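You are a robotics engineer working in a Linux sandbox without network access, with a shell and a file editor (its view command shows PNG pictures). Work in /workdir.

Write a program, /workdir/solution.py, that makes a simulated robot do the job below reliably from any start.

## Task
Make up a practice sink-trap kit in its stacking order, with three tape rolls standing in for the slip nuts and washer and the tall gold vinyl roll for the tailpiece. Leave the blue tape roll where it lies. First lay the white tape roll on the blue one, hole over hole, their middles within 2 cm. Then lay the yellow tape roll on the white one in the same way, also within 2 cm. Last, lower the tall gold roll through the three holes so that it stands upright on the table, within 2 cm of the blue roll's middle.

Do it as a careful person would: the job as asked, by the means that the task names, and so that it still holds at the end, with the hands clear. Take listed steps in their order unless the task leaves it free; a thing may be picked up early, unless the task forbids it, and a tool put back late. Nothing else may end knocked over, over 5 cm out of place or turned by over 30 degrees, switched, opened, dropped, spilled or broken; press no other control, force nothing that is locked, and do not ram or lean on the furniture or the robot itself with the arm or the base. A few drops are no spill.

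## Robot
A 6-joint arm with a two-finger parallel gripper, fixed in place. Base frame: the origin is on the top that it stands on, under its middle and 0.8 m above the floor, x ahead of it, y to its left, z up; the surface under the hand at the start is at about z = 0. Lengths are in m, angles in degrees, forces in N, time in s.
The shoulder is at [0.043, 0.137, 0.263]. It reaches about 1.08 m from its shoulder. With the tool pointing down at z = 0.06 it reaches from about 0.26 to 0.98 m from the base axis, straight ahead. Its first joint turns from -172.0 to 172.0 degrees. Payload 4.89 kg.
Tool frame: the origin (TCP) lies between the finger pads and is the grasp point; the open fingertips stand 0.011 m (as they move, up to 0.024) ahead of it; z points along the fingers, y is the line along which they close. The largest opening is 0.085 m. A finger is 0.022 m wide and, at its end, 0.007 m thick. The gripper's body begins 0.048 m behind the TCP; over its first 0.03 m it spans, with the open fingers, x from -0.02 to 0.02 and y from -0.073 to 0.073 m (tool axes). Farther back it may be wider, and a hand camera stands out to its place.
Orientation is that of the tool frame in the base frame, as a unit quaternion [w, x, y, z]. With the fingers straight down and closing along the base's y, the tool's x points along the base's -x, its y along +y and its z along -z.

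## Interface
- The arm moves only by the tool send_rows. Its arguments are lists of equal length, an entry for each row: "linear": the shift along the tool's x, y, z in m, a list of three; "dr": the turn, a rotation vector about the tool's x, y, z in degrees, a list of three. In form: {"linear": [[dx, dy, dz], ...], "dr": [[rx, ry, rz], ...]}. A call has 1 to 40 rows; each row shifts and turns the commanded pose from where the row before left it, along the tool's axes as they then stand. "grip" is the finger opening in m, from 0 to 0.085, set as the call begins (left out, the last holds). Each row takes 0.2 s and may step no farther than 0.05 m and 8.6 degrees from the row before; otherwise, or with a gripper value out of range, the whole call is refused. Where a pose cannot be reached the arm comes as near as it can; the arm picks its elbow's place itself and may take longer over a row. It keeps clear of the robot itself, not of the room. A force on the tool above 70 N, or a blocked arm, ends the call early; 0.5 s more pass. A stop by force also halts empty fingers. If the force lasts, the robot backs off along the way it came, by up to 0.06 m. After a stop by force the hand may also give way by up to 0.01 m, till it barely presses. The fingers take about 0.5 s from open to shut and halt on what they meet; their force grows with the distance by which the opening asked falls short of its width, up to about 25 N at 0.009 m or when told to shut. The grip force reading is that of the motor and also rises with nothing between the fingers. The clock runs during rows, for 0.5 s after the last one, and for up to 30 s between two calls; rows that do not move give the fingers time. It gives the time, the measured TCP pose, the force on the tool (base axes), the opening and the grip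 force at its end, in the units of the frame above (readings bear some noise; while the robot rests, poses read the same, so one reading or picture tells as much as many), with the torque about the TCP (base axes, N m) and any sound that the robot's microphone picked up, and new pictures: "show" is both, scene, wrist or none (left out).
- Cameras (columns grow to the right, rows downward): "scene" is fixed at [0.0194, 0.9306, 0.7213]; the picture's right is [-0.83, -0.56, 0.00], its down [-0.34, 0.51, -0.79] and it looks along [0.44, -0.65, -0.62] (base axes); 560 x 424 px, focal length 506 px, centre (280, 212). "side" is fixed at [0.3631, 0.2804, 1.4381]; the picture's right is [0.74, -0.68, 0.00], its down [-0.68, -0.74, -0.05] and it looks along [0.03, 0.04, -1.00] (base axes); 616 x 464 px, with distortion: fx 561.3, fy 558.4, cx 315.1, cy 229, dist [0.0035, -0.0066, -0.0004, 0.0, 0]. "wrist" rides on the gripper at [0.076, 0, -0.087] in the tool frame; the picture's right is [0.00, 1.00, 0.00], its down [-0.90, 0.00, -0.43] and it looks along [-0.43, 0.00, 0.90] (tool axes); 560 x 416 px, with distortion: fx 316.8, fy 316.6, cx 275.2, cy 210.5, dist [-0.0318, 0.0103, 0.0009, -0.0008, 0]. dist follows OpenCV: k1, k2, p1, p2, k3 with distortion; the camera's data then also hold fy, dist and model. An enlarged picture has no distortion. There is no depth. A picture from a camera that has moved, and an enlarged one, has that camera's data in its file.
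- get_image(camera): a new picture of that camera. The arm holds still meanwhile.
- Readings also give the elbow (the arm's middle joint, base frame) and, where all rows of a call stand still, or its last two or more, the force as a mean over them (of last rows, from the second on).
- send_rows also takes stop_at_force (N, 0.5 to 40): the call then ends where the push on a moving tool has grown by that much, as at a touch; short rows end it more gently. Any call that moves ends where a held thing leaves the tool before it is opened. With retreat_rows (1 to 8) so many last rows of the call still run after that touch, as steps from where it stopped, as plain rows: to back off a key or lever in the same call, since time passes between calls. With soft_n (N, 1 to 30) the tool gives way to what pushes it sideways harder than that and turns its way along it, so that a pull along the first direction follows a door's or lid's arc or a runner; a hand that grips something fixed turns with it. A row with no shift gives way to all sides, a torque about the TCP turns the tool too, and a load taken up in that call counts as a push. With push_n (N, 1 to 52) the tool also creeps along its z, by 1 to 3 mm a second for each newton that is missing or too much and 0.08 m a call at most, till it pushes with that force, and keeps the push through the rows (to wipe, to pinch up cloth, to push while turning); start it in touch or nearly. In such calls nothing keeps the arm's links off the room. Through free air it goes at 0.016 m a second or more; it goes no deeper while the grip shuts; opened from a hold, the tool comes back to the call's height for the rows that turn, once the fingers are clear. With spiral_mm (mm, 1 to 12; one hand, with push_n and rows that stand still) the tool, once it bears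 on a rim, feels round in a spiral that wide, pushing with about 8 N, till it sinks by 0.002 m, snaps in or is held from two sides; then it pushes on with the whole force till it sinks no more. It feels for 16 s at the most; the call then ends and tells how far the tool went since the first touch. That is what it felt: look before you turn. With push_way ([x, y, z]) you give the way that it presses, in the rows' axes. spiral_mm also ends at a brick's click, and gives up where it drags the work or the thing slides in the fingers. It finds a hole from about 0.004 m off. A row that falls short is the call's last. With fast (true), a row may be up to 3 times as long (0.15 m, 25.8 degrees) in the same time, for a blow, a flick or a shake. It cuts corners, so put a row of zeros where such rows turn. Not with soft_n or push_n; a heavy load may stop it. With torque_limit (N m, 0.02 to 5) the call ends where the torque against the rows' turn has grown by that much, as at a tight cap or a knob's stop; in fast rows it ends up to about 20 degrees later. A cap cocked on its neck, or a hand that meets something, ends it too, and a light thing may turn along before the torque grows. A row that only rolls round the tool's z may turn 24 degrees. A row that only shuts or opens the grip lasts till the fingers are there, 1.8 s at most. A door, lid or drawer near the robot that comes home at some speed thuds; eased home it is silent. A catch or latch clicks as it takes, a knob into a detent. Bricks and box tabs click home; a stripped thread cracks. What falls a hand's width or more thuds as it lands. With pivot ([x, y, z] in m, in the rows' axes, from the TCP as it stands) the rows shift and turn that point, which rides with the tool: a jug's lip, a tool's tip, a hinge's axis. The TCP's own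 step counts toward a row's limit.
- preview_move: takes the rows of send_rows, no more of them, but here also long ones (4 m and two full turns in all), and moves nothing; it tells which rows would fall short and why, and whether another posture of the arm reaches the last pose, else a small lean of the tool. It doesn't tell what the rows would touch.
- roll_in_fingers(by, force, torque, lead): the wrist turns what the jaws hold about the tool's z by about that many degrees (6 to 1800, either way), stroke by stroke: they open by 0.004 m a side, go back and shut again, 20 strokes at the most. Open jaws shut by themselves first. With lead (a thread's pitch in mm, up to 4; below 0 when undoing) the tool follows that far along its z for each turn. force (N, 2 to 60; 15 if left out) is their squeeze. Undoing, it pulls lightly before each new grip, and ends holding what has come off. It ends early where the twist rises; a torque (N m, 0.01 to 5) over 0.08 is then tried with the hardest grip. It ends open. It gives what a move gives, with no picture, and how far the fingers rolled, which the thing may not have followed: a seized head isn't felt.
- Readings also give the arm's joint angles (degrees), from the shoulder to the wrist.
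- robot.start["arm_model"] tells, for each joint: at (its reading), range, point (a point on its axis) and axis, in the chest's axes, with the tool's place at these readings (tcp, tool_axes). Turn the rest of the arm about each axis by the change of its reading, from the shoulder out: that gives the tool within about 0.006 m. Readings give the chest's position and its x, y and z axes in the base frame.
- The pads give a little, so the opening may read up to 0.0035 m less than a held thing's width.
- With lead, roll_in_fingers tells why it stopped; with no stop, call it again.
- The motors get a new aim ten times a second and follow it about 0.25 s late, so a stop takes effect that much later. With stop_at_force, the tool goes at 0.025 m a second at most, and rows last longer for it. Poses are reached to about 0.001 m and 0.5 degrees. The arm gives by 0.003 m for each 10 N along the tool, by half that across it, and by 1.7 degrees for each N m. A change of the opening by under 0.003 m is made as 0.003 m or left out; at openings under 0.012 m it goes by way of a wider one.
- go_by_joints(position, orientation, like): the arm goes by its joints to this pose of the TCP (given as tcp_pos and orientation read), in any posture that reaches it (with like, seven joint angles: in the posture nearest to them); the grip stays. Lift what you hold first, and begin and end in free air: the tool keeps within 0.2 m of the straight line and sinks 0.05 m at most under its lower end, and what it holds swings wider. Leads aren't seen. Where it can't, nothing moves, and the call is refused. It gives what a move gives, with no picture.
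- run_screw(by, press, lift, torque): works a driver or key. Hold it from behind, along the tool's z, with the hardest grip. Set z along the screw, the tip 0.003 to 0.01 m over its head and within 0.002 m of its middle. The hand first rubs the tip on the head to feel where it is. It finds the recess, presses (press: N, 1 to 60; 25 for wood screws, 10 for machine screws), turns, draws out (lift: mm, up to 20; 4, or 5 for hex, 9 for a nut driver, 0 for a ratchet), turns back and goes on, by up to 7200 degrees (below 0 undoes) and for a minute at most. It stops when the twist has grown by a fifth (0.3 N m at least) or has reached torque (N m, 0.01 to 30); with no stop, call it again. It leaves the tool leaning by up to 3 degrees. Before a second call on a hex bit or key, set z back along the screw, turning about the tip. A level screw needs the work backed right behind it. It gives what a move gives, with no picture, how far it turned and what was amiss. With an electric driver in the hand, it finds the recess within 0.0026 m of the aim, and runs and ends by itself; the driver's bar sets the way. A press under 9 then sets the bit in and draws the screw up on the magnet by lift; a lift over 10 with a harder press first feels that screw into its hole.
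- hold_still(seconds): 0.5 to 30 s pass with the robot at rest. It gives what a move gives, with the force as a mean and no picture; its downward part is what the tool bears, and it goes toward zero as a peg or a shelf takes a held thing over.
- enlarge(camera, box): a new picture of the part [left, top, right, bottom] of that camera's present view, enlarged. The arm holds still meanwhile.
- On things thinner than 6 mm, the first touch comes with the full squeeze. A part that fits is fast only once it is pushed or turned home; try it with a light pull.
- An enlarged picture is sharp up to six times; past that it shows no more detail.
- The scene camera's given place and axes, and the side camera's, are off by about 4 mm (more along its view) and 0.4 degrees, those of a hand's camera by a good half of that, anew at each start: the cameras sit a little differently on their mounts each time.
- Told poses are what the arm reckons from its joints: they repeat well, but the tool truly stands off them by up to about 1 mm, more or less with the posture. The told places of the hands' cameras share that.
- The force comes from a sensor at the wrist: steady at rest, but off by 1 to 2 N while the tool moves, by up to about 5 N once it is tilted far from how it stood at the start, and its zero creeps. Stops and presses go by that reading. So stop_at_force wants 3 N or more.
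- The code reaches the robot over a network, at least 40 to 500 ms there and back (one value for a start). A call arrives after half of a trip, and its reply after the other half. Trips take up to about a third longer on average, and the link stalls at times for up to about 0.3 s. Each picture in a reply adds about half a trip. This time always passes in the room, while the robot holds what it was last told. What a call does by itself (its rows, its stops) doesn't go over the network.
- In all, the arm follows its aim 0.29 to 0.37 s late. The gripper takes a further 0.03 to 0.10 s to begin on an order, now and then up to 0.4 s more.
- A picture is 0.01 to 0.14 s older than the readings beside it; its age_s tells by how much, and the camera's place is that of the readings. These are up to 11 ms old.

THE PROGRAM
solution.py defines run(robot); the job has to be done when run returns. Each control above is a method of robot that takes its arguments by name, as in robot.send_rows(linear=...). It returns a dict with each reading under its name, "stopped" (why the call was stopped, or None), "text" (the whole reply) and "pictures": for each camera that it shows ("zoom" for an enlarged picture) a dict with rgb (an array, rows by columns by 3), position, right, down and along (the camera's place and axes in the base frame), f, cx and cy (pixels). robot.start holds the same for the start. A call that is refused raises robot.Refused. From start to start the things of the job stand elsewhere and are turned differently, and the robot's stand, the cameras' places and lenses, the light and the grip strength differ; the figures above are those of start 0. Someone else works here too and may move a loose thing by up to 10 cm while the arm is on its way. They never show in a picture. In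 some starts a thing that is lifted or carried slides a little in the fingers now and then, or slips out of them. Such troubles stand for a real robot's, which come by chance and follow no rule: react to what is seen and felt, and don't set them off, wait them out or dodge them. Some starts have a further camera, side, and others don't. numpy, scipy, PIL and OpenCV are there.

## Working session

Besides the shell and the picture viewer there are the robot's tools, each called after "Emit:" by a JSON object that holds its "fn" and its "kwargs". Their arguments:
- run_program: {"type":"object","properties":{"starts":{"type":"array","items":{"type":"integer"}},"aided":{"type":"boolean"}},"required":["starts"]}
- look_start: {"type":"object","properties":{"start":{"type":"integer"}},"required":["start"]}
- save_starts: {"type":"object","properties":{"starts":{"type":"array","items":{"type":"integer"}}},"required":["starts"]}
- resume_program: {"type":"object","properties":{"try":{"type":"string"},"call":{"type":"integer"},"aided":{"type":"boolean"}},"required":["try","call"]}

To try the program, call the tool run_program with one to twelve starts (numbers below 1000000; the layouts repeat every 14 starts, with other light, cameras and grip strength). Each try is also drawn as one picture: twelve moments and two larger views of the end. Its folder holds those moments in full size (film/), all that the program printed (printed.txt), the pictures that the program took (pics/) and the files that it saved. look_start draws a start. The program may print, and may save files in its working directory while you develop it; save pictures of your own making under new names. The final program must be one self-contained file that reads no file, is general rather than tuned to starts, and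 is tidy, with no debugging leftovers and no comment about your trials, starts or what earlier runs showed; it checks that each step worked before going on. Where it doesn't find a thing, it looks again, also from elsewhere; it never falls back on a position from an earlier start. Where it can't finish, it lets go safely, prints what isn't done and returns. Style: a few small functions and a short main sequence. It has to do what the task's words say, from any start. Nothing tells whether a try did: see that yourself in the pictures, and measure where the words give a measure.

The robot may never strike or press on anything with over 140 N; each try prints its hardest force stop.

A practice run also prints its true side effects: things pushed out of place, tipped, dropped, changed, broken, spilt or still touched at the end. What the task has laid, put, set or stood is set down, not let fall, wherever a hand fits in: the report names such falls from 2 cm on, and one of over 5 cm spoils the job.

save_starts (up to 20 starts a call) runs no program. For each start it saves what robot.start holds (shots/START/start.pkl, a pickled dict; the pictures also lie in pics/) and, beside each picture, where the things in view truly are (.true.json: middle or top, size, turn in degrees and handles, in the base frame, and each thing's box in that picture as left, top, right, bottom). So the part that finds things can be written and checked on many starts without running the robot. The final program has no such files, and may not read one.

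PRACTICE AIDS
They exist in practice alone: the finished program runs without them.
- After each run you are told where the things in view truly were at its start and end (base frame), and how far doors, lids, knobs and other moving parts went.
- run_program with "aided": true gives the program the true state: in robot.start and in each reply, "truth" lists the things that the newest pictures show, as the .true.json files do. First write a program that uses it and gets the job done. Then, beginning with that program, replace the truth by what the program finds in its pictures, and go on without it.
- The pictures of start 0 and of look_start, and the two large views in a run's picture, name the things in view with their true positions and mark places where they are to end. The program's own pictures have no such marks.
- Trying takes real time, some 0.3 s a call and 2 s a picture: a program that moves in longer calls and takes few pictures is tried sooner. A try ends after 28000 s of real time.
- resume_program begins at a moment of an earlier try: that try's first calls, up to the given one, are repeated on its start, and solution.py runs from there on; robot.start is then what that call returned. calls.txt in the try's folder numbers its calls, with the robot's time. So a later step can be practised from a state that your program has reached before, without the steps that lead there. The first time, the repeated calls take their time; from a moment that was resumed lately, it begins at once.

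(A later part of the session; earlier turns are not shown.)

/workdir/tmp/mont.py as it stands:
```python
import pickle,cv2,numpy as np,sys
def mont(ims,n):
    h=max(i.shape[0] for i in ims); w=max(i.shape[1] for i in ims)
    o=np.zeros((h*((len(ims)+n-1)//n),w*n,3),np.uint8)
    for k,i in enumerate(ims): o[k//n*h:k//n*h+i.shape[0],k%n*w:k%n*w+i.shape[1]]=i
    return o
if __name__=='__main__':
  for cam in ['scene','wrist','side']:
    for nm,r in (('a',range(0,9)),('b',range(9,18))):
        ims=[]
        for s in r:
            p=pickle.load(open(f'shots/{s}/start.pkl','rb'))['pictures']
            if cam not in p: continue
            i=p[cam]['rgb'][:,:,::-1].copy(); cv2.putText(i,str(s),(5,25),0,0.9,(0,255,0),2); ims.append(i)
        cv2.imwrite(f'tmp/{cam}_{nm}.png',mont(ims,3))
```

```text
{'stopped': None, 'time_s': 22.3, 'tcp_pos': [0.5137, 0.335, 0.3606], 'orientation': [-0.001, -0.292, 0.956, 0.0], 'force': [0.7, -0.5, 0.0], 'mean force': [0.23, -0.07, 0.01], 'torque': [0.08, 0.12, -0.01], 'finger_gap': 0.0852, 'grip_force': 0.0, 'joint angles': [22.7, 8.7, 0.0, 93.1, 101.7, 90.0, -11.3], 'elbow': [0.1169, 0.031, 0.6829], "joints allow a turn about the tool's z of": [180.0, -160.0], 'chest position': [0.0001, -0.0002, 0.263], 'chest axes': [[1.0, 0.0, 0.0], [0.0, 1.0, 0.0], [0.0, 0.0, 1.0]]}

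start 11: the program ran to its end; ended at 19 s after 9 calls; force stops 0; side effects: none; picture: runs/004_start11/film.png
truly, at the start (base frame, m): masking tape middle [0.044, 0.656, 0.013], turned 52.0 degrees; masking tape middle [0.187, 0.509, 0.013], turned -90.0 degrees; masking tape middle [0.166, 0.881, 0.013], turned 125.0 degrees; vinyl roll middle [0.282, 0.4, 0.153], turned 13.0 degrees; craft table top [0.33, 0.7, 0.0], turned -90.0 degrees
truly, at the end (base frame, m): masking tape middle [0.044, 0.656, 0.013], turned 52.0 degrees; masking tape middle [0.187, 0.509, 0.013], turned -90.0 degrees; masking tape middle [0.166, 0.881, 0.013], turned 125.0 degrees; vinyl roll middle [0.282, 0.4, 0.153], turned 13.0 degrees; craft table top [0.33, 0.7, 0.0], turned -90.0 degrees; blank tumbler middle [0.395, 0.275, 0.103], turned -90.0 degrees; tumbler cradle middle [0.245, 0.28, 0.021], turned -90.0 degrees; weeding pen middle [0.41, 0.535, 0.007], turned 21.0 degrees; weeding pen button middle [0.384, 0.597, 0.006], slid to -0.0 (shut 0.0, open 0.005); vinyl wad middle [0.311, 0.166, 0.01], turned -90.0 degrees; scrap dish middle [0.31, 0.155, 0.015], turned -90.0 degrees; vinyl wad middle [0.31, 0.14, 0.011], turned -90.0 degrees; vinyl squeegee middle [0.19, 0.149, 0.006], turned -82.0 degrees
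truly, parts that move: weeding pen button slides from 0 (shut) to 5 (open) mm: -0 at the start, -0 to -0 on the way, -0 at the end
<class 'list'> [{'name': 'masking tape', 'centre': [0.044, 0.656, 0.013], 'size': [0.112, 0.112, 0.025], 'yaw': 52.0, 'tilt': 0, 'foot_top_z': [0.0, 0.025]}, {'name': 'masking tape', 'centre': [0.187, 0.509, 0.013], 'size': [0.112, 0.112, 0.025], 'yaw': -90.0, 'tilt': 0, 'foot_top_z': [0.0, 0.025]}]
[-0.0641  0.5177  0.42  ] [-0.0643, 0.5177, 0.42] None 1.5 [88.9, 3.2, 0.0, 90.6, 93.9, 90.0, 88.9]
[0.1967 0.4447 0.42  ] [0.1976, 0.4449, 0.4202] None 4.8 [56.1, -6.0, 0.0, 99.4, 93.1, 90.1, -20.0]
[0.1482 0.4568 0.42  ] [0.1479, 0.4571, 0.4204] None 6.4 [62.4, -6.0, 0.0, 99.4, 93.2, 90.0, -13.7]
[0.0705 0.5966 0.42  ] [0.0698, 0.5972, 0.4194] None 8.4 [76.1, 12.2, 0.0, 80.3, 92.6, 90.2, -15.0]
[0.0205 0.5954 0.42  ] [0.0213, 0.5946, 0.4206] None 10.0 [80.8, 12.0, 0.0, 80.4, 92.5, 90.1, -10.8]
[0.178  0.7714 0.42  ] [0.1785, 0.7711, 0.4187] None 12.4 [71.3, 42.5, 0.0, 35.0, 77.1, 89.7, -11.9]
[0.1284 0.7774 0.42  ] [0.1279, 0.7778, 0.4198] None 14.0 [75.2, 42.2, 0.0, 35.5, 77.9, 90.2, -8.0]
[0.3039 0.3879 0.36  ] [0.3031, 0.3874, 0.3599] None 17.4 [40.7, -6.2, 0.0, 108.5, 102.3, 89.7, -20.2]
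[0.2601 0.4121 0.36  ] [0.2603, 0.4124, 0.3596] None 18.9 [47.3, -5.9, 0.0, 108.2, 102.2, 90.4, -13.5]
time_s: 18.9
tcp_pos: [0.2603, 0.4124, 0.3596]
orientation: [0.0, -0.506, 0.863, -0.003]
force: [0.6, -0.5, 0.3]
mean force: [0.04, -0.21, 0.26]
torque: [0.09, 0.06, 0.01]
finger_gap: 0.0852
grip_force: 0.0
joint angles: [47.3, -5.9, 0.0, 108.2, 102.2, 90.4, -13.5]
elbow: [0.025, -0.0271, 0.6858]
joints allow a turn about the tool's z of: [190.0, -160.0]
chest position: [0.0, 0.0, 0.263]
chest axes: [[1.0, 0.0, 0.0], [0.0, 1.0, 0.0], [0.0, 0.0, 1.0]]
{'stopped': None, 'time_s': 18.9, 'tcp_pos': [0.2603, 0.4124, 0.3596], 'orientation': [0.0, -0.506, 0.863, -0.003], 'force': [0.6, -0.5, 0.3], 'mean force': [0.04, -0.21, 0.26], 'torque': [0.09, 0.06, 0.01], 'finger_gap': 0.0852, 'grip_force': 0.0, 'joint angles': [47.3, -5.9, 0.0, 108.2, 102.2, 90.4, -13.5], 'elbow': [0.025, -0.0271, 0.6858], "joints allow a turn about the tool's z of": [190.0, -160.0], 'chest position': [0.0, 0.0, 0.263], 'chest axes': [[1.0, 0.0, 0.0], [0.0, 1.0, 0.0], [0.0, 0.0, 1.0]]}

start 12: the program ran to its end; ended at 20 s after 9 calls; force stops 0; side effects: none; picture: runs/004_start12/film.png
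truly, at the start (base frame, m): masking tape middle [0.36, 0.47, 0.013], turned 7.0 degrees; masking tape middle [0.275, 0.241, 0.013], turned -135.0 degrees; masking tape middle [0.667, 0.596, 0.013], turned 55.0 degrees; vinyl roll middle [0.485, 0.219, 0.153], turned -17.0 degrees; craft table top [0.693, 0.297, 0.0], turned -135.0 degrees; vinyl overhang middle [0.667, 0.395, 0.036], its own corners [[0.664, 0.399, 0.0], [0.664, 0.399, 0.0], [0.668, 0.391, 0.0], [0.668, 0.391, 0.0]], 39% lying open; long vinyl strip middle [0.673, 0.316, 0.012], its own corners [[0.682, 0.267, 0.027], [0.661, 0.378, 0.002], [0.666, 0.379, 0.001], [0.683, 0.266, 0.021]], 100% lying open; tumbler cradle middle [0.336, 0.06, 0.021], turned -135.0 degrees; snowflake tumbler middle [0.708, 0.301, 0.037], turned -156.0 degrees; weeding pen button middle [0.658, 0.186, 0.006], slid to -0.0 (shut 0.0, open 0.005); weeding pen middle [0.632, 0.124, 0.007], turned -24.0 degrees; blank tumbler middle [0.438, -0.049, 0.103], turned -135.0 degrees
truly, at the end (base frame, m): masking tape middle [0.36, 0.47, 0.013], turned 7.0 degrees; masking tape middle [0.275, 0.241, 0.013], turned -135.0 degrees; masking tape middle [0.667, 0.596, 0.013], turned 55.0 degrees; vinyl roll middle [0.485, 0.219, 0.153], turned -17.0 degrees; craft table top [0.693, 0.297, 0.0], turned -135.0 degrees; snowflake tumbler middle [0.708, 0.301, 0.037], turned -156.0 degrees; weeding pen button middle [0.658, 0.186, 0.006], slid to -0.0 (shut 0.0, open 0.005); weeding pen middle [0.632, 0.124, 0.007], turned -24.0 degrees; vinyl overhang middle [0.667, 0.395, 0.036], its own corners [[0.664, 0.399, 0.0], [0.664, 0.399, 0.0], [0.668, 0.391, 0.0], [0.668, 0.391, 0.0]], 39% lying open; blank tumbler middle [0.438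, -0.049, 0.103], turned -135.0 degrees; tumbler cradle middle [0.336, 0.06, 0.021], turned -135.0 degrees
truly, parts that move: weeding pen button slides from 0 (shut) to 5 (open) mm: -0 at the start, -0 to -0 on the way, -0 at the end
<class 'list'> [{'name': 'masking tape', 'centre': [0.36, 0.47, 0.013], 'size': [0.112, 0.112, 0.025], 'yaw': 7.0, 'tilt': 0, 'foot_top_z': [0.0, 0.025]}, {'name': 'masking tape', 'centre': [0.275, 0.241, 0.013], 'size': [0.112, 0.112, 0.025], 'yaw': -135.0, 'tilt': 0, 'foot_top_z': [0.0, 0.025]}]
[0.3958 0.3349 0.42  ] [0.3956, 0.3352, 0.42] None 1.9 [28.5, -4.9, 0.0, 98.4, 93.5, 90.0, 28.5]
[0.2983 0.2296 0.42  ] [0.2982, 0.2298, 0.4198] None 4.5 [20.0, -26.5, 0.0, 113.8, 87.3, 89.8, -28.1]
[0.261  0.2629 0.42  ] [0.2603, 0.263, 0.4197] None 6.2 [28.9, -26.4, 0.0, 113.8, 87.4, 90.2, -19.4]
[0.3488 0.406  0.42  ] [0.3494, 0.4056, 0.4198] None 8.4 [38.8, -1.5, 0.0, 95.2, 93.6, 89.9, -18.6]
[0.3066 0.4329 0.42  ] [0.3066, 0.4328, 0.4206] None 10.0 [44.7, -1.5, 0.0, 95.2, 93.5, 89.9, -12.8]
[0.6341 0.5286 0.42  ] [0.6338, 0.5287, 0.4198] None 13.1 [32.7, 42.4, 0.0, 35.1, 77.3, 89.9, -11.9]
[0.599  0.5643 0.42  ] [0.5996, 0.5642, 0.4202] None 14.7 [36.4, 42.2, 0.0, 35.4, 77.7, 90.2, -7.7]
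[0.4965 0.1968 0.36  ] [0.4975, 0.197, 0.3599] None 18.0 [8.0, -2.9, 0.0, 105.5, 102.6, 89.9, -19.8]
[0.4735 0.2412 0.36  ] [0.4739, 0.241, 0.3596] None 19.6 [14.0, -3.1, 0.0, 105.7, 102.6, 90.2, -12.9]
time_s: 19.6
tcp_pos: [0.4739, 0.241, 0.3596]
orientation: [0.0, -0.233, 0.973, -0.002]
force: [0.1, -0.4, 0.0]
mean force: [0.05, 0.14, -0.07]
torque: [0.06, 0.01, 0.0]
finger_gap: 0.085
grip_force: 0.0
joint angles: [14.0, -3.1, 0.0, 105.7, 102.6, 90.2, -12.9]
elbow: [0.0359, 0.001, 0.6871]
joints allow a turn about the tool's z of: [180.0, -160.0]
chest position: [-0.0, 0.0001, 0.2631]
chest axes: [[1.0, 0.0, 0.0], [0.0, 1.0, 0.0], [0.0, 0.0, 1.0]]
{'stopped': None, 'time_s': 19.6, 'tcp_pos': [0.4739, 0.241, 0.3596], 'orientation': [0.0, -0.233, 0.973, -0.002], 'force': [0.1, -0.4, 0.0], 'mean force': [0.05, 0.14, -0.07], 'torque': [0.06, 0.01, 0.0], 'finger_gap': 0.085, 'grip_force': 0.0, 'joint angles': [14.0, -3.1, 0.0, 105.7, 102.6, 90.2, -12.9], 'elbow': [0.0359, 0.001, 0.6871], "joints allow a turn about the tool's z of": [180.0, -160.0], 'chest position': [-0.0, 0.0001, 0.2631], 'chest axes': [[1.0, 0.0, 0.0], [0.0, 1.0, 0.0], [0.0, 0.0, 1.0]]}

start 13: the program ran to its end; ended at 17 s after 9 calls; force stops 0; side effects: none; picture: runs/004_start13/film.png
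truly, at the start (base frame, m): masking tape middle [0.098, 0.687, 0.013], turned 9.0 degrees; masking tape middle [0.124, 0.422, 0.013], turned -90.0 degrees; masking tape middle [0.152, 0.886, 0.013], turned 67.0 degrees; vinyl roll middle [0.264, 0.554, 0.153], turned -63.0 degrees; blank tumbler middle [0.395, 0.275, 0.103], turned -90.0 degrees; tumbler cradle middle [0.245, 0.28, 0.021], turned -90.0 degrees; weeding pen middle [0.41, 0.535, 0.007], turned 21.0 degrees; weeding pen button middle [0.384, 0.597, 0.006], slid to -0.0 (shut 0.0, open 0.005); vinyl wad middle [0.311, 0.166, 0.01], turned -90.0 degrees
truly, at the end (base frame, m): masking tape middle [0.098, 0.687, 0.013], turned 9.0 degrees; masking tape middle [0.124, 0.422, 0.013], turned -90.0 degrees; masking tape middle [0.152, 0.886, 0.013], turned 67.0 degrees; vinyl roll middle [0.264, 0.554, 0.153], turned -63.0 degrees; snowflake tumbler middle [0.338, 0.713, 0.037], turned -112.0 degrees; vinyl overhang middle [0.242, 0.751, 0.036], its own corners [[0.238, 0.752, 0.0], [0.238, 0.752, 0.0], [0.247, 0.749, 0.0], [0.247, 0.749, 0.0]], 39% lying open; weeding pen button middle [0.384, 0.597, 0.006], slid to -0.0 (shut 0.0, open 0.005); weeding pen middle [0.41, 0.535, 0.007], turned 21.0 degrees; blank tumbler middle [0.395, 0.275, 0.103], turned -90.0 degrees; tumbler cradle middle [0.245, 0.28, 0.021], turned -90.0 degrees
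truly, parts that move: weeding pen button slides from 0 (shut) to 5 (open) mm: -0 at the start, -0 to -0 on the way, -0 at the end
<class 'list'> [{'name': 'masking tape', 'centre': [0.098, 0.687, 0.013], 'size': [0.112, 0.112, 0.025], 'yaw': 9.0, 'tilt': 0, 'foot_top_z': [0.0, 0.025]}, {'name': 'masking tape', 'centre': [0.124, 0.422, 0.013], 'size': [0.112, 0.112, 0.025], 'yaw': -90.0, 'tilt': 0, 'foot_top_z': [0.0, 0.025]}]
[0.263  0.4122 0.42  ] [0.2625, 0.412, 0.4199] None 1.5 [46.9, -7.1, 0.0, 100.4, 93.4, 90.0, 46.8]
[0.1397 0.3589 0.42  ] [0.1838, 0.3777, 0.4194] None 3.8 [52.0, -16.1, 0.0, 107.6, 91.4, 89.8, -0.1]
[0.0903 0.3664 0.42  ] [0.184, 0.3777, 0.4195] None 4.8 [52.0, -16.1, 0.0, 107.5, 91.4, 89.8, 0.0]
[0.1196 0.6257 0.42  ] [0.1185, 0.6256, 0.42] None 7.4 [72.3, 16.8, 0.0, 74.3, 91.0, 89.9, -15.0]
[0.0697 0.6285 0.42  ] [0.0703, 0.6286, 0.4209] None 9.0 [76.7, 16.8, 0.0, 74.2, 90.9, 89.9, -10.0]
[0.1654 0.7732 0.42  ] [0.1653, 0.7734, 0.4202] None 11.2 [72.4, 42.0, 0.0, 35.7, 78.1, 90.1, -11.6]
[0.1157 0.7784 0.42  ] [0.1157, 0.7785, 0.4204] None 12.8 [76.0, 42.6, 0.0, 34.6, 77.0, 90.0, -8.0]
[0.2875 0.5454 0.36  ] [0.2875, 0.545, 0.3593] None 15.6 [54.3, 12.3, 0.0, 89.1, 101.5, 90.1, -15.6]
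[0.2405 0.5626 0.36  ] [0.2404, 0.5631, 0.3602] None 17.2 [59.2, 12.4, 0.0, 88.8, 101.3, 90.1, -10.7]
time_s: 17.2
tcp_pos: [0.2404, 0.5631, 0.3602]
orientation: [0.001, -0.572, 0.82, 0.0]
force: [0.0, -0.1, -0.1]
mean force: [-0.54, 0.1, -0.02]
torque: [0.02, 0.0, 0.01]
finger_gap: 0.0851
grip_force: 0.0
joint angles: [59.2, 12.4, 0.0, 88.8, 101.3, 90.1, -10.7]
elbow: [0.1008, 0.0823, 0.678]
joints allow a turn about the tool's z of: [180.0, -160.0]
chest position: [-0.0001, -0.0001, 0.263]
chest axes: [[1.0, 0.0, 0.0], [0.0, 1.0, 0.0], [0.0, 0.0, 1.0]]
{'stopped': None, 'time_s': 17.2, 'tcp_pos': [0.2404, 0.5631, 0.3602], 'orientation': [0.001, -0.572, 0.82, 0.0], 'force': [0.0, -0.1, -0.1], 'mean force': [-0.54, 0.1, -0.02], 'torque': [0.02, 0.0, 0.01], 'finger_gap': 0.0851, 'grip_force': 0.0, 'joint angles': [59.2, 12.4, 0.0, 88.8, 101.3, 90.1, -10.7], 'elbow': [0.1008, 0.0823, 0.678], "joints allow a turn about the tool's z of": [180.0, -160.0], 'chest position': [-0.0001, -0.0001, 0.263], 'chest axes': [[1.0, 0.0, 0.0], [0.0, 1.0, 0.0], [0.0, 0.0, 1.0]]}
```

```bash
cd /workdir; cat > solution.py <<'E'
import numpy as np, pickle, json
from scipy.spatial.transform import Rotation as Rot
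DOWN=np.diag([-1.,1,-1])
def frame(yaw,lean): return Rot.from_euler('ZY',[yaw,-lean],degrees=True).as_matrix()@DOWN
class A:
    def __init__(s,robot): s.r=robot; s.now=robot.start
    def rows(s,p,R):
        p0=np.array(s.now['tcp_pos']); q=s.now['orientation']; R0=Rot.from_quat(q,scalar_first=True)
        rv=(R0.inv()*Rot.from_matrix(R)).as_rotvec(degrees=True)
        n=int(max(np.linalg.norm(p-p0)/0.03,np.linalg.norm(rv)/7,1))+1
        lin=[(R0*Rot.from_rotvec(rv*i/n,degrees=True)).inv().apply((p-p0)/n).tolist() for i in range(n)]+[[0,0,0]]*2
        dr=[(rv/n).tolist()]*n+[[0,0,0]]*2
        return dict(linear=lin,dr=dr)
    def go(s,p,R,**kw):
        s.now=s.r.send_rows(**s.rows(p,R),**kw)
        return s.now
def run(robot):
    a=A(robot)
    p=np.array(robot.start['tcp_pos']); p[2]=0.42
    a.go(p,frame(0,0))
    P=lambda b,r,z:np.array([.06+r*np.cos(np.radians(b)),r*np.sin(np.radians(b)),z])
    for b in (80,100,120,90,70,60,50):
        a.go(P(b,.55,.42),frame(b,0))
        o=robot.preview_move(**a.rows(P(b,.25,.42),frame(b,0)))
        if b==80: print(o)
        for r in np.arange(.46,.24,-.04):
            o=a.go(P(b,r,.42),frame(b,0))
            if np.linalg.norm(o['tcp_pos']-P(b,r,.42))>.005: break
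        if b==80: print(o['text'][:300])
        print(b,o['tcp_pos'],o['joint angles'][:2])
        a.go(P(b,.55,.42),frame(b,0))
    o=a.go(P(95,.5,.25),frame(180,0))
    log=[]
    def px(c,p):
        d=p-c['position']; return c['cx']+c['f']*(d@c['right'])/(d@c['along']),c['cy']+c['f']*(d@c['down'])/(d@c['along'])
    c=robot.start['pictures']['scene']
    for yaw,g in((140,.085),(140,.02),(50,.085),(50,.04),(50,.02)):
        o=a.go(P(95,.5,.15),frame(yaw,0),grip=g)
        u,v=px(c,P(95,.5,.25))
        z=robot.enlarge(camera='scene',box=[int(u-70),int(v-70),int(u+70),int(v+70)]); log.append(z)
    pickle.dump(log,open('log.pkl','wb'))
E
```

```text
(no output)
```

Emit:
{"fn": "run_program", "kwargs": {"starts": [1]}}

```text
start 1: the program ran to its end; ended at 90 s after 56 calls; force stops 0; side effects: none; picture: runs/005_start1/film.png
truly, at the start (base frame, m): masking tape middle [-0.016, 0.692, 0.013], turned -158.0 degrees; masking tape middle [0.154, 0.669, 0.013], turned -90.0 degrees; masking tape middle [0.026, 1.043, 0.013], turned 121.0 degrees; vinyl roll middle [0.265, 0.504, 0.153], turned -112.0 degrees
truly, at the end (base frame, m): masking tape middle [-0.016, 0.692, 0.013], turned -158.0 degrees; masking tape middle [0.154, 0.669, 0.013], turned -90.0 degrees; masking tape middle [0.026, 1.043, 0.013], turned 121.0 degrees; vinyl roll middle [0.265, 0.504, 0.153], turned -112.0 degrees; tumbler cradle middle [0.245, 0.28, 0.021], turned -90.0 degrees; vinyl overhang middle [0.242, 0.751, 0.036], its own corners [[0.238, 0.752, 0.0], [0.238, 0.752, 0.0], [0.247, 0.749, 0.0], [0.247, 0.749, 0.0]], 39% lying open; snowflake tumbler middle [0.338, 0.713, 0.037], turned -112.0 degrees; vinyl squeegee middle [0.19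, 0.149, 0.006], turned -82.0 degrees; weeding pen middle [0.41, 0.535, 0.007], turned 21.0 degrees; blank tumbler middle [0.395, 0.275, 0.103], turned -90.0 degrees
{'stopped': None, 'text': "would fall short: row 6, 7, 8, 9, 10, 11 (row 6: the arm would meet the robot's body; short by 0.014 m and 0.0 degrees; no clear posture reaches the last pose from here; it does with the tool turned by [-3.0, -15.0, 0.0] degrees about the base axes)", 'would fall short': "row 6, 7, 8, 9, 10, 11 (row 6: the arm would meet the robot's body; short by 0.014 m and 0.0 degrees; no clear posture reaches the last pose from here; it does with the tool turned by [-3.0, -15.0, 0.0] degrees about the base axes)", 'pictures': {}}
time_s: 9.9
tcp_pos: [0.1297, 0.3941, 0.4201]
orientation: [0.0, -0.644, 0.765, 0.002]
force: [0.3, -0.2, 0.1]
torque: [0.05, 0.04, 0.0]
finger_gap: 0.0853
grip_force: 0.0
joint angles: [60.3, -15.8, 0.0, 107.2, 91.5, 89.8, -19.9]
elbow: [-0.0031, -0.0971, 0.6719]
out of reach, approached as far as 
80 [0.1297, 0.3941, 0.4201] [60.3, -15.8]
100 [-0.0136, 0.4182, 0.4205] [81.4, -12.0]
120 [-0.1786, 0.413, 0.4204] [103.8, -4.5]
90 [0.0595, 0.4002, 0.4202] [70.4, -15.7]
70 [0.196, 0.3724, 0.4198] [50.2, -16.2]
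60 [0.2484, 0.3265, 0.4203] [39.1, -19.0]
50 [0.2268, 0.1991, 0.42] [19.2, -38.4]
```

```bash
cd /workdir; python3 -c "
import cv2,glob,sys,pickle,numpy as np
sys.path.insert(0,'tmp')
from mont import mont
L=pickle.load(open('runs/005_start1/log.pkl','rb'))
print({k:v for k,v in L[0]['pictures']['zoom'].items() if k!='rgb'},L[0]['pictures']['zoom']['rgb'].shape, L[0].keys())
ims=[(255*(l['pictures']['zoom']['rgb'][:,:,::-1]/255.)**.6).astype(np.uint8) for l in L]
cv2.imwrite('tmp/a.png',mont(ims,3))"
```

```text
{'position': array([-0.7008,  0.8512,  0.6712]), 'right': array([-0.1363, -0.9907,  0.    ]), 'down': array([-0.5084,  0.07  , -0.8583]), 'along': array([ 0.8503, -0.117 , -0.5132]), 'f': 1629.1, 'cx': -192.5, 'cy': 266.5, 'age_s': 0.022} (424, 560, 3) dict_keys(['stopped', 'text', '3.03 times; it has an f, cx and cy of its own', 'pictures'])
```

View /workdir/tmp/a.png

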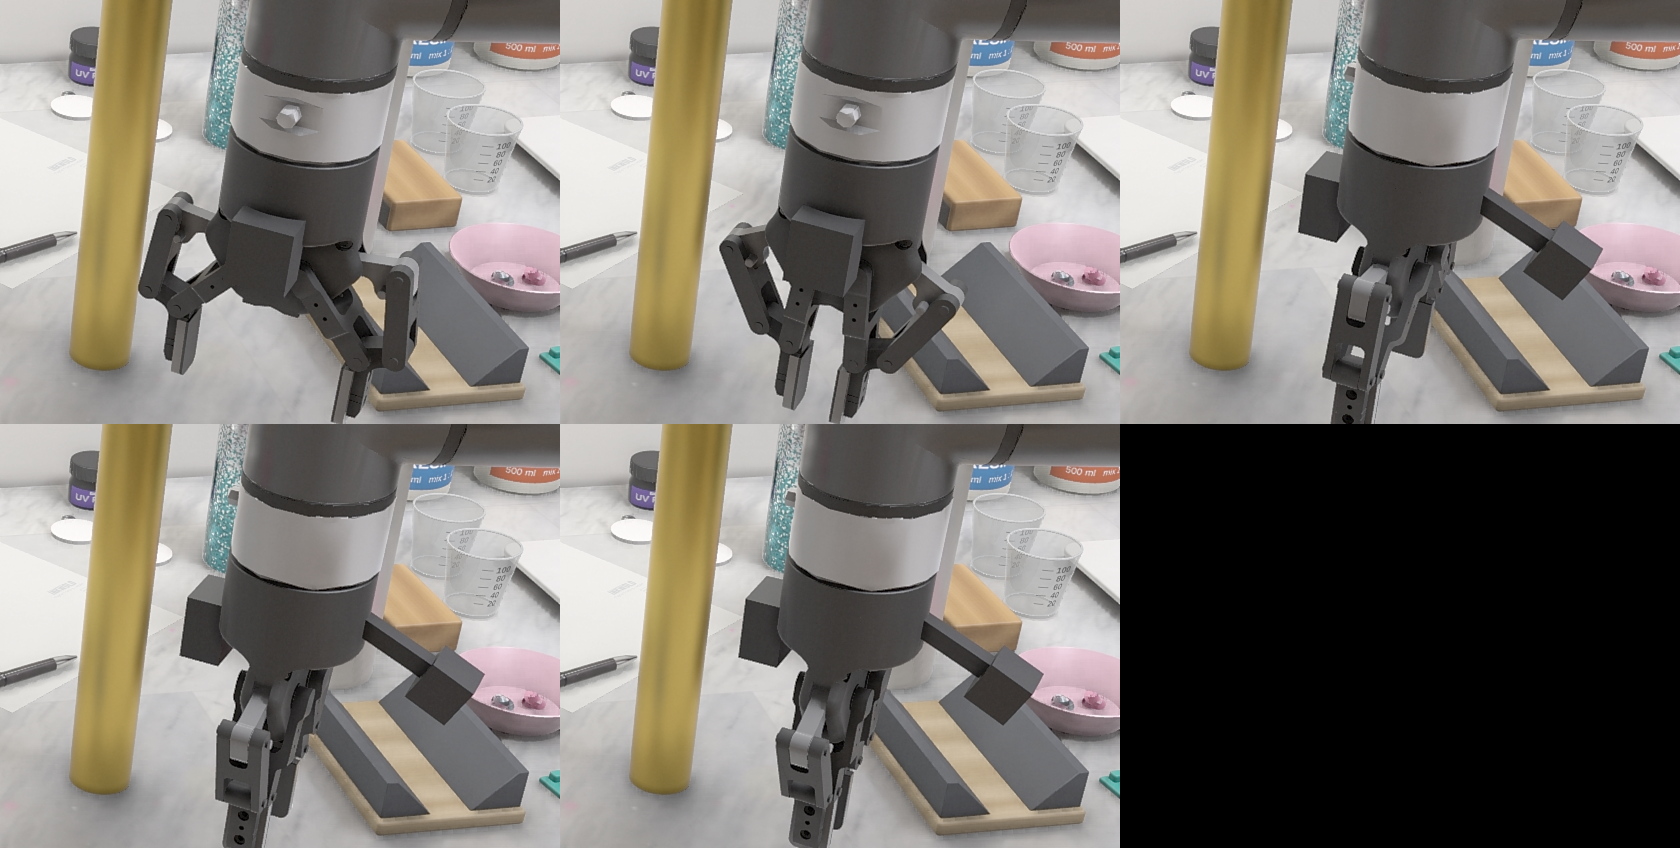

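View /workdir/runs/005_start1/film.png

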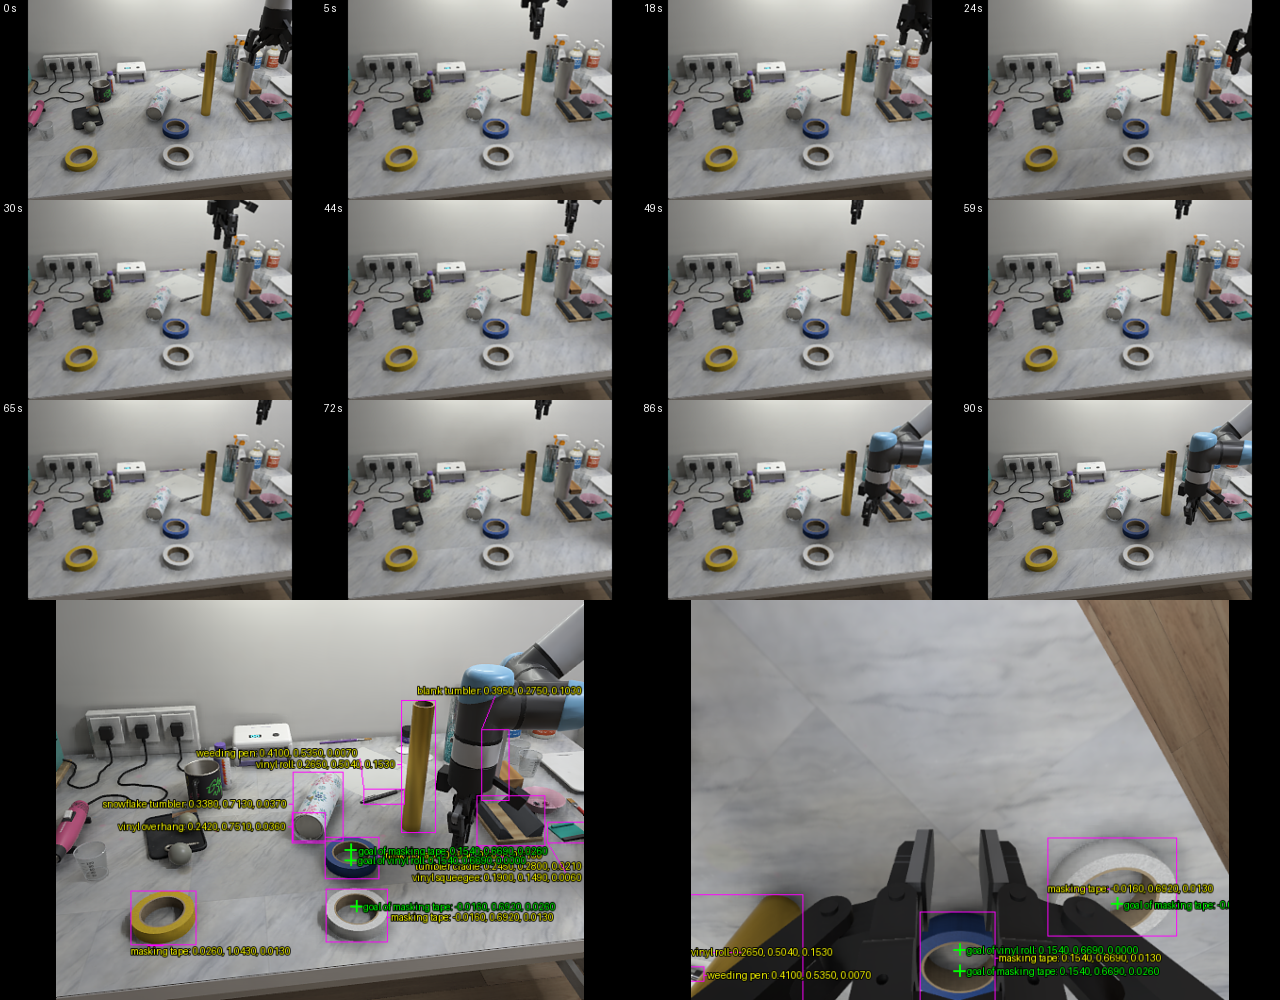

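```bash
cd /workdir; cat > tmp/st.py <<'E'
import pickle,glob,cv2,numpy as np,sys
sys.path.insert(0,'tmp')
from mont import mont
def project(pic,P):
    d=P-pic['position']; w=np.maximum(d@pic['along'],1e-3)
    x,y=d@pic['right']/w,d@pic['down']/w
    k1,k2,p1,p2,k3=pic.get('dist',np.zeros(5)); q=np.minimum(x*x+y*y,2)
    g=1+q*(k1+q*(k2+q*k3))
    return (pic['cx']+pic['f']*(x*g+2*p1*x*y+p2*(q+2*x*x))),(pic['cy']+pic.get('fy',pic['f'])*(y*g+2*p2*x*y+p1*(q+2*y*y)))
def heights(a,b,step=0.002):
    base=(b['position']-a['position']); L=np.linalg.norm(base); u=base/L; v=np.cross(u,[0,0,1.]); 
    if v@a['along']<0: v=-v
    H=a['position'][2]
    s,t=np.meshgrid(np.arange(-.65,.55,step),np.arange(-.1,.42,step))
    P=a['position']*[1,1,0]+s[...,None]*u+t[...,None]*v; P[...,2]=0
    ims=[];ok=[]
    for p in (a,b):
        x,y=project(p,P)
        ims.append(cv2.remap(p['rgb'],x.astype('f'),y.astype('f'),cv2.INTER_LINEAR,borderMode=cv2.BORDER_REPLICATE))
        ok.append((x>1)&(x<558)&(y>1)&(y<252))
    m=cv2.StereoSGBM_create(-24,80,7,P1=8*3*49,P2=48*3*49,disp12MaxDiff=1,uniquenessRatio=15,speckleWindowSize=80,speckleRange=1,mode=cv2.STEREO_SGBM_MODE_HH)
    D=m.compute(*ims)/16.
    good=(D>-24)&ok[0]
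    xi=np.clip((np.arange(D.shape[1])-D).round().astype(int),0,D.shape[1]-1)
    good&=np.take_along_axis(ok[1],xi,1)
    d=D*step; h=H*d/(L+d+1e-9)
    Q=P+(a['position']-P)*(h/H)[...,None]
    return ims[0],h,good,Q
if __name__=='__main__':
    out=[]
    for s,k in ((0,0),(4,0),(7,0),(10,0),(12,0),(5,4),(9,2),(11,0)):
        L=pickle.load(open(glob.glob(f'runs/00[34]_start{s}/log.pkl')[0],'rb'))
        im,h,good,Q=heights(L[k]['pictures']['wrist'],L[k+1]['pictures']['wrist'])
        c=cv2.applyColorMap(np.clip((h+.02)/.33*255,0,255).astype(np.uint8),cv2.COLORMAP_TURBO); c[~good]=0
        out+=[im[:,:,::-1],c]
    cv2.imwrite('tmp/a.png',cv2.resize(mont(out,4),None,fx=.75,fy=.75,interpolation=cv2.INTER_AREA))
E
python3 tmp/st.py
```

```text
(no output)
```

View /workdir/tmp/a.png

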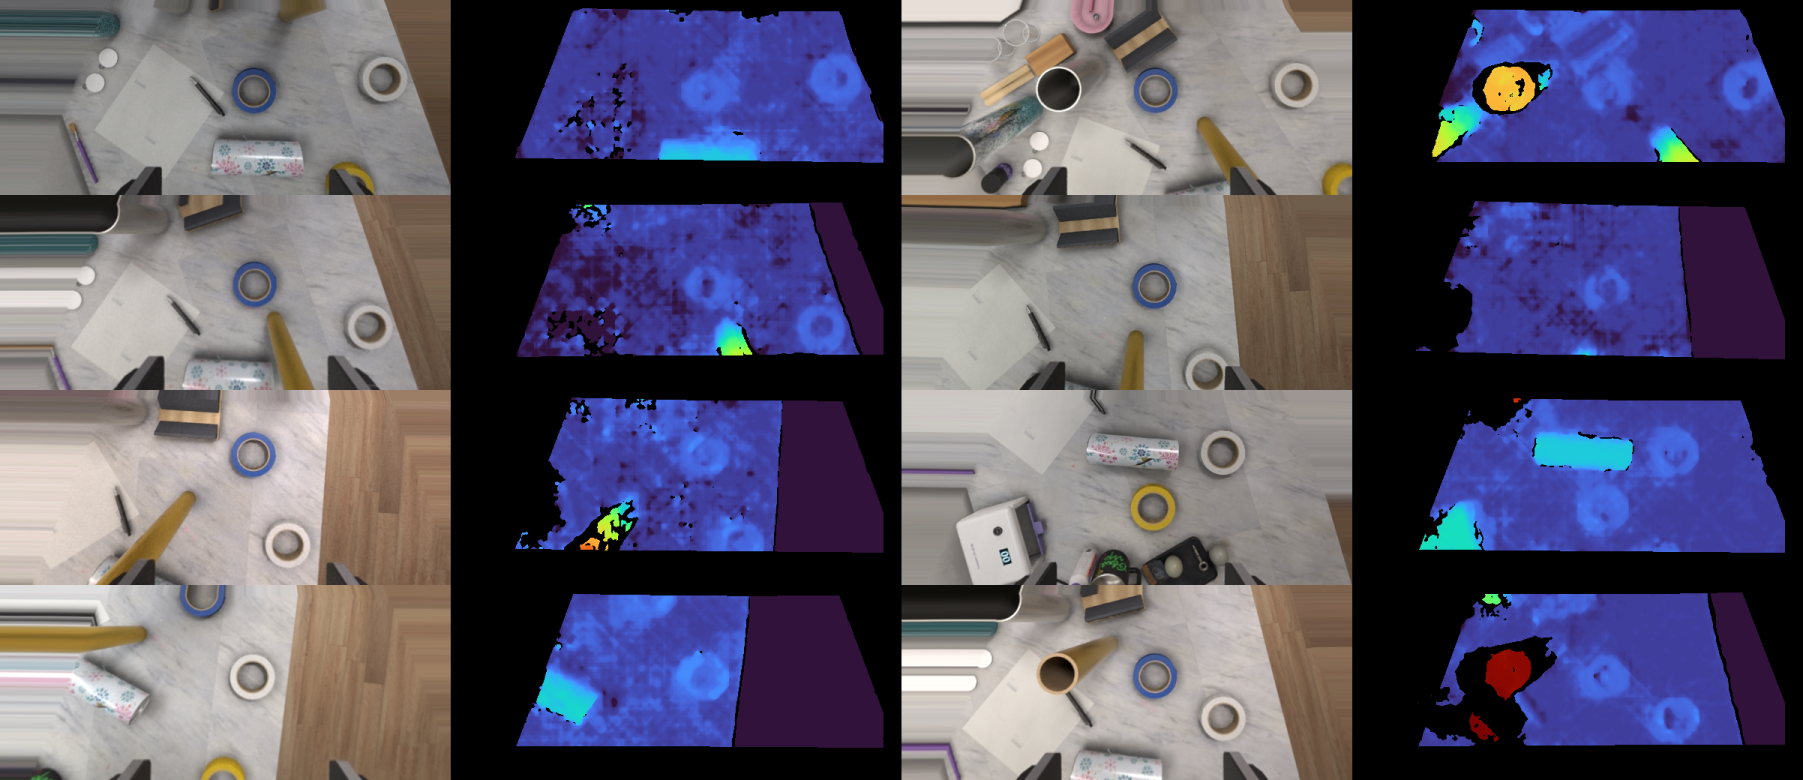

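```bash
cd /workdir; cat > tmp/data.py <<'E'
import pickle,glob,json,numpy as np
def layout(s):
    T={}
    for f in glob.glob(f'/workdir/shots/{s%14}/pics/*.true.json'):
        for t in json.load(open(f))['things']:
            if 'centre' in t: T[(t['name'],tuple(t['centre']))]=t
    r=sorted([k[1] for k in T if k[0]=='masking tape'],key=lambda c:np.hypot(c[0]-.06,c[1]))
    d=dict(zip(('blue','white','yellow'),map(np.array,r))); d['gold']=np.array([k[1] for k in T if k[0]=='vinyl roll'][0]); return d
def start(s): return pickle.load(open(f'/workdir/shots/{s}/start.pkl','rb'))
def log(s): return pickle.load(open(glob.glob(f'/workdir/runs/00[34]_start{s}/log.pkl')[0],'rb'))
E
cat > tmp/col.py <<'E'
import sys; sys.path.insert(0,'tmp')
from data import *; from st import project; import cv2
np.set_printoptions(precision=2,suppress=True,linewidth=200)
a=np.linspace(0,2*np.pi,90,endpoint=False); U=np.c_[np.cos(a),np.sin(a),0*a]
def samp(p,P):
    x,y=project(p,P); return cv2.remap(p['rgb'].astype('f'),x.astype('f').reshape(-1,1),y.astype('f').reshape(-1,1),cv2.INTER_LINEAR).reshape(*x.shape,3)
for s in range(14):
    L=log(s); T=layout(s); o=[]
    for k,n in ((1,'blue'),(3,'white'),(5,'yellow')):
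        p=L[k]['pictures']['wrist']; c=T[n]*[1,1,0]+[0,0,.025]
        o+=[np.median(samp(p,c+.049*U),0).astype(int)]
        if n=='white': o+=[np.median(samp(p,c+.0395*U),0).astype(int),np.median(samp(p,c+.085*U),0).astype(int)]
    p=L[7]['pictures']['wrist']; c=T['gold']*[1,1,0]
    o+=[np.median(samp(p,c+[0,0,.305]+.0208*U),0).astype(int),np.median(samp(p,c+[0,0,.305]+.012*U),0).astype(int),np.median(samp(p,c+np.outer(np.linspace(.02,.2,20),[0,0,1])),0).astype(int)]
    p=start(s)['pictures']['scene']; o+=[np.median(samp(p,c+np.outer(np.linspace(.02,.28,20),[0,0,1])),0).astype(int),np.median(samp(p,T['yellow']+[0,0,.012]+.049*U),0).astype(int)]
    print(s,*o)
L=log(1);T=layout(1)
for k,n,z,rs in ((1,'blue',.025,np.arange(.034,.060,.001)),(7,'gold',.305,np.arange(.016,.025,.0005))):
    p=L[k]['pictures']['wrist']; c=T[n]*[1,1,0]+[0,0,z]
    print([(round(r*1000,1),*map(int,np.median(samp(p,c+r*U),0)[[0,2]])) for r in map(float,rs)])
E
python3 tmp/col.py
```

```text
0 [ 50  72 125] [155 153 152] [121 110  98] [137 136 136] [144 119  31] [146 123  96] [50 41 31] [118 101  71] [91 69 23] [127 101  40]
1 [ 51  78 140] [175 178 180] [144 137 125] [154 158 161] [165 142  36] [175 156 125] [60 51 39] [109  97  69] [109  86  31] [164 138  51]
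2 [ 49  71 122] [170 169 163] [141 131 113] [148 148 144] [145 121  28] [158 138 105] [51 41 29] [91 78 54] [97 77 27] [144 120  38]
3 [ 62  83 139] [178 169 163] [143 126 109] [153 147 142] [175 141  38] [155 130 100] [58 45 33] [101  83  58] [108  87  33] [172 148  59]
4 [ 66  87 144] [210 202 196] [168 152 132] [182 176 172] [174 142  36] [176 151 118] [68 54 40] [116  97  68] [106  81  27] [169 141  46]
5 [ 57  79 135] [176 170 166] [140 124 106] [146 141 139] [168 138  41] [111  91  65] [51 39 28] [93 78 55] [94 74 24] [167 143  53]
6 [ 58  78 125] [206 194 180] [176 156 132] [177 168 157] [172 138  36] [171 153 117] [69 53 37] [109  90  58] [121  93  31] [156 132  58]
7 [ 59  79 135] [196 190 190] [161 147 134] [170 166 168] [173 144  42] [141 136 116] [72 59 45] [100  83  59] [109  82  28] [163 134  48]
8 [ 66  95 160] [200 208 210] [168 164 150] [173 179 182] [159 140  40] [148 146 127] [63 55 43] [110  99  70] [100  78  26] [91 73 25]
9 [ 67  95 161] [218 212 208] [165 150 130] [193 188 185] [200 165  44] [204 174 136] [76 60 46] [121 104  73] [116  91  39] [145 123  53]
10 [ 52  74 126] [142 140 137] [115 105  92] [126 125 124] [137 113  24] [145 123  94] [53 42 31] [95 80 55] [97 85 34] [151 137  37]
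11 [ 59  80 138] [189 181 176] [155 140 123] [161 155 153] [182 148  39] [153 128  99] [61 47 35] [109  89  61] [132 100  34] [186 147  48]
12 [ 75  99 165] [228 215 212] [179 156 139] [199 189 187] [197 157  42] [182 151 114] [72 58 44] [134 109  76] [131  94  34] [152 114  34]
13 [ 70  98 165] [210 209 206] [174 164 148] [180 179 179] [218 185  57] [142 122  86] [59 47 35] [126 110  78] [141 114  42] [211 185  75]
[(34.0, 79, 68), (35.0, 84, 67), (36.0, 90, 71), (37.0, 102, 84), (38.0, 124, 111), (39.0, 119, 126), (40.0, 128, 126), (41.0, 105, 130), (42.0, 78, 133), (43.0, 65, 133), (44.0, 55, 134), (45.0, 53, 136), (46.0, 52, 138), (47.0, 51, 139), (48.0, 51, 140), (49.0, 51, 140), (50.0, 52, 140), (51.0, 53, 139), (52.0, 53, 137), (53.0, 51, 133), (54.0, 50, 129), (55.0, 56, 129), (56.0, 69, 128), (57.0, 88, 125), (58.0, 101, 124), (59.0, 107, 123)]
[(16.0, 58, 37), (16.5, 59, 36), (17.0, 65, 39), (17.5, 87, 57), (18.0, 96, 62), (18.5, 143, 102), (19.0, 174, 125), (19.5, 178, 127), (20.0, 179, 126), (20.5, 177, 126), (21.0, 175, 124), (21.5, 172, 125), (22.0, 167, 128), (22.5, 156, 133), (23.0, 149, 142), (23.5, 146, 152), (24.0, 149, 157), (24.5, 152, 161)]
```

```bash
cd /workdir
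cat > tmp/kin.py <<'E'
import numpy as np
from scipy.spatial import cKDTree
from scipy.spatial.transform import Rotation
UP=np.array([0,0,1.])
def unit(v): return v/np.linalg.norm(v,axis=-1,keepdims=True)
def frames(poses):
    turn=Rotation.from_euler('ZY',poses[...,3:].reshape(-1,2)*[1,-1],degrees=True)
    return (turn.as_matrix()*[-1,1,-1]).reshape(*poses.shape[:-1],3,3)
class Kin:
    def __init__(s,start):
        m=start['arm_model']; P=np.array(m['point'])+start['chest position']; A=np.array(m['axis'])
        s.base=P[0]; n=A[1]
        flat=lambda v: np.linalg.norm(v-(v@n)*n)
        s.upper,s.fore=flat(P[3]-P[1]),flat(P[4]-P[3]); s.side=(P[5]-P[0])@n
        tcp=np.array(m['tcp'])+start['chest position']
        s.d5=abs((tcp-P[5])@A[5]); s.d6=abs((tcp-P[5])@A[6])
    def solve(s,poses):
        R=frames(poses); z=R[...,2]
        C=poses[:,:3]-s.d6*z; d=C-s.base
        q1=np.arctan2(d[:,1],d[:,0])-np.arcsin(np.clip(s.side/np.hypot(d[:,0],d[:,1]),-1,1))
        e=np.c_[np.cos(q1),np.sin(q1),0*q1]; n=np.cross(UP,e)
        a=unit(np.cross(z,n)); W=C-s.d5*a
        r,h=((W-s.base)*e).sum(1),W[:,2]-s.base[2]; L=np.hypot(r,h)
        bend=np.degrees(np.arccos(np.clip((L**2-s.upper**2-s.fore**2)/(2*s.upper*s.fore),-1,1)))
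        lift=np.arctan2(h,r)+np.arccos(np.clip((L**2+s.upper**2-s.fore**2)/(2*s.upper*L),-1,1))
        E=s.base+s.upper*(np.cos(lift)[:,None]*e+np.sin(lift)[:,None]*UP)
        y=R[...,1]; roll=np.degrees(np.arctan2((y*a).sum(1),(y*np.cross(a,z)).sum(1)))
        return dict(q1=np.degrees(q1),q2=90-np.degrees(lift),bend=bend,roll=roll,C=C,W=W,E=E,n=n,R=R,q5=np.degrees(np.arccos((z*n).sum(1))))
if __name__=='__main__':
    import sys; sys.path.insert(0,'tmp'); from data import *
    K=Kin(start(0)); print(vars(K))
    o=K.solve(np.array([[0.3313,0.2457,0.3602,38.1,0]])); print({k:v.round(3) for k,v in o.items() if k!='R'})
    def line(a,b,k,r): return [(a+(b-a)*t,r) for t in np.linspace(0,1,k)]
    HAND=np.array([(0,y,z,r) for y,z,r in((.026,.008,.014),(.04,-.025,.02),(.05,-.06,.025))for y in(y,-y)]+[(0,0,z,.045) for z in np.arange(-.08,-.28,-.04)]+[(-.042,0,-.08,.032),(.085,0,-.095,.03)])
    def balls(poses,o):
        B=[(poses[:,:3]+o['R']@h[:3],h[3]) for h in HAND]
        n=o['n']; F=o['W']-.12*n
        B+=line(o['C'],o['W'],3,.05)+line(o['W']+.02*n,F-.02*n,5,.055)+line(F,o['E']+.007*n,10,.05)+line(o['E'],o['E']+.16*n,4,.07)+line(o['E']+.138*n,K.base+.138*n,8,.062)
        return np.stack([b[0] for b in B],1),np.array([b[1] for b in B])
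    for s in range(14):
        T=layout(s); g=T['gold']; out=[]
        for nm,z in (('white',.028),('yellow',.028),('blue',.053)):
            yaw,lean,side=[a.ravel() for a in np.meshgrid(np.arange(-180,180,5),np.arange(-45,46,5),[-1,1])]
            P=np.c_[np.zeros((len(yaw),3)),yaw,lean]; R=frames(P)
            P[:,:3]=T[nm]*[1,1,0]+z*UP+side[:,None]*.047*R[...,1]
            P[:,:2]-=.012*R[:,:2,2]
            o=K.solve(P); B,r=balls(P,o)
            dd=np.hypot(np.maximum(np.linalg.norm(B[...,:2]-g[:2],axis=-1)-.0225,0),np.maximum(B[...,2]-.305,0))-r
            cl=dd.min(1); ok=(o['bend']>10)&(abs(o['roll'])<165)&((B[:,6:,2]-r[6:]).min(1)>.005)
            out.append(nm+' '+' '.join('%3d'%(1000*cl[ok&(abs(lean)<=m)].max()) if (ok&(abs(lean)<=m)).any() else '  -' for m in (0,10,20,30,35,40,45)))
        print('%2d'%s,' | '.join(out))
E
python3 tmp/kin.py
```

```text
{'base': array([6.010e-02, 2.000e-04, 2.627e-01]), 'upper': np.float64(0.4249869674116861), 'fore': np.float64(0.39194562105392344), 'side': np.float64(0.13395977000000003), 'd5': np.float64(0.10002337), 'd6': np.float64(0.24202606)}
{'q1': array([20.671]), 'q2': array([-20.246]), 'bend': array([118.934]), 'roll': array([-17.429]), 'C': array([[0.331, 0.246, 0.602]]), 'W': array([[0.238, 0.21 , 0.602]]), 'E': array([[-0.078, -0.052,  0.661]]), 'n': array([[-0.353,  0.936,  0.   ]]), 'q5': array([90.])}
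 0 white  68  84 107 125 132 138 144 | yellow  94  97  97  97  97  97  97 | blue  84 103 142 145 145 145 145
 1 white 136 153 181 206 218 229 238 | yellow   -   -   -  85 108 119 124 | blue  -1  18  52  79  91 104 114
 2 white 211 227 261 294 307 319 329 | yellow   - 135 154 172 180 188 196 | blue 105 114 126 140 144 146 147
 3 white  55  69  99 134 153 170 184 | yellow  96 109 129 147 156 165 173 | blue 138 148 158 164 166 167 168
 4 white 110 124 150 175 187 198 208 | yellow 101 113 131 152 160 169 176 | blue 115 125 135 141 143 144 145
 5 white  75  90 111 132 142 151 160 | yellow  -2   4  15  30  38  47  56 | blue  92 103 113 119 120 122 123
 6 white  84 102 137 169 182 194 205 | yellow 113 124 141 156 163 168 171 | blue 109 119 129 135 137 138 139
 7 white  55  69  98 132 149 167 182 | yellow -17  -5   8  28  40  50  61 | blue  64  75  85  91  92  93  95
 8 white  28  43  76 116 133 148 160 | yellow  41  48  55  61  62  62  62 | blue 152 162 172 178 180 181 183
 9 white 145 159 186 217 232 248 263 | yellow 145 157 177 197 207 216 223 | blue 149 159 169 175 177 178 179
10 white   9  23  53  91 108 123 138 | yellow   - -17   8  32  43  50  60 | blue 104 114 124 130 132 133 134
11 white 133 149 174 196 206 216 224 | yellow  94 102 115 125 130 132 132 | blue  23  40  67  80  84  89  93
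12 white  89 104 135 171 190 206 219 | yellow  69  78  89 102 108 114 120 | blue 161 171 181 187 189 190 191
13 white  16  32  65 102 119 134 147 | yellow  33  45  65  85  96 106 116 | blue 143 153 163 169 171 172 173
```

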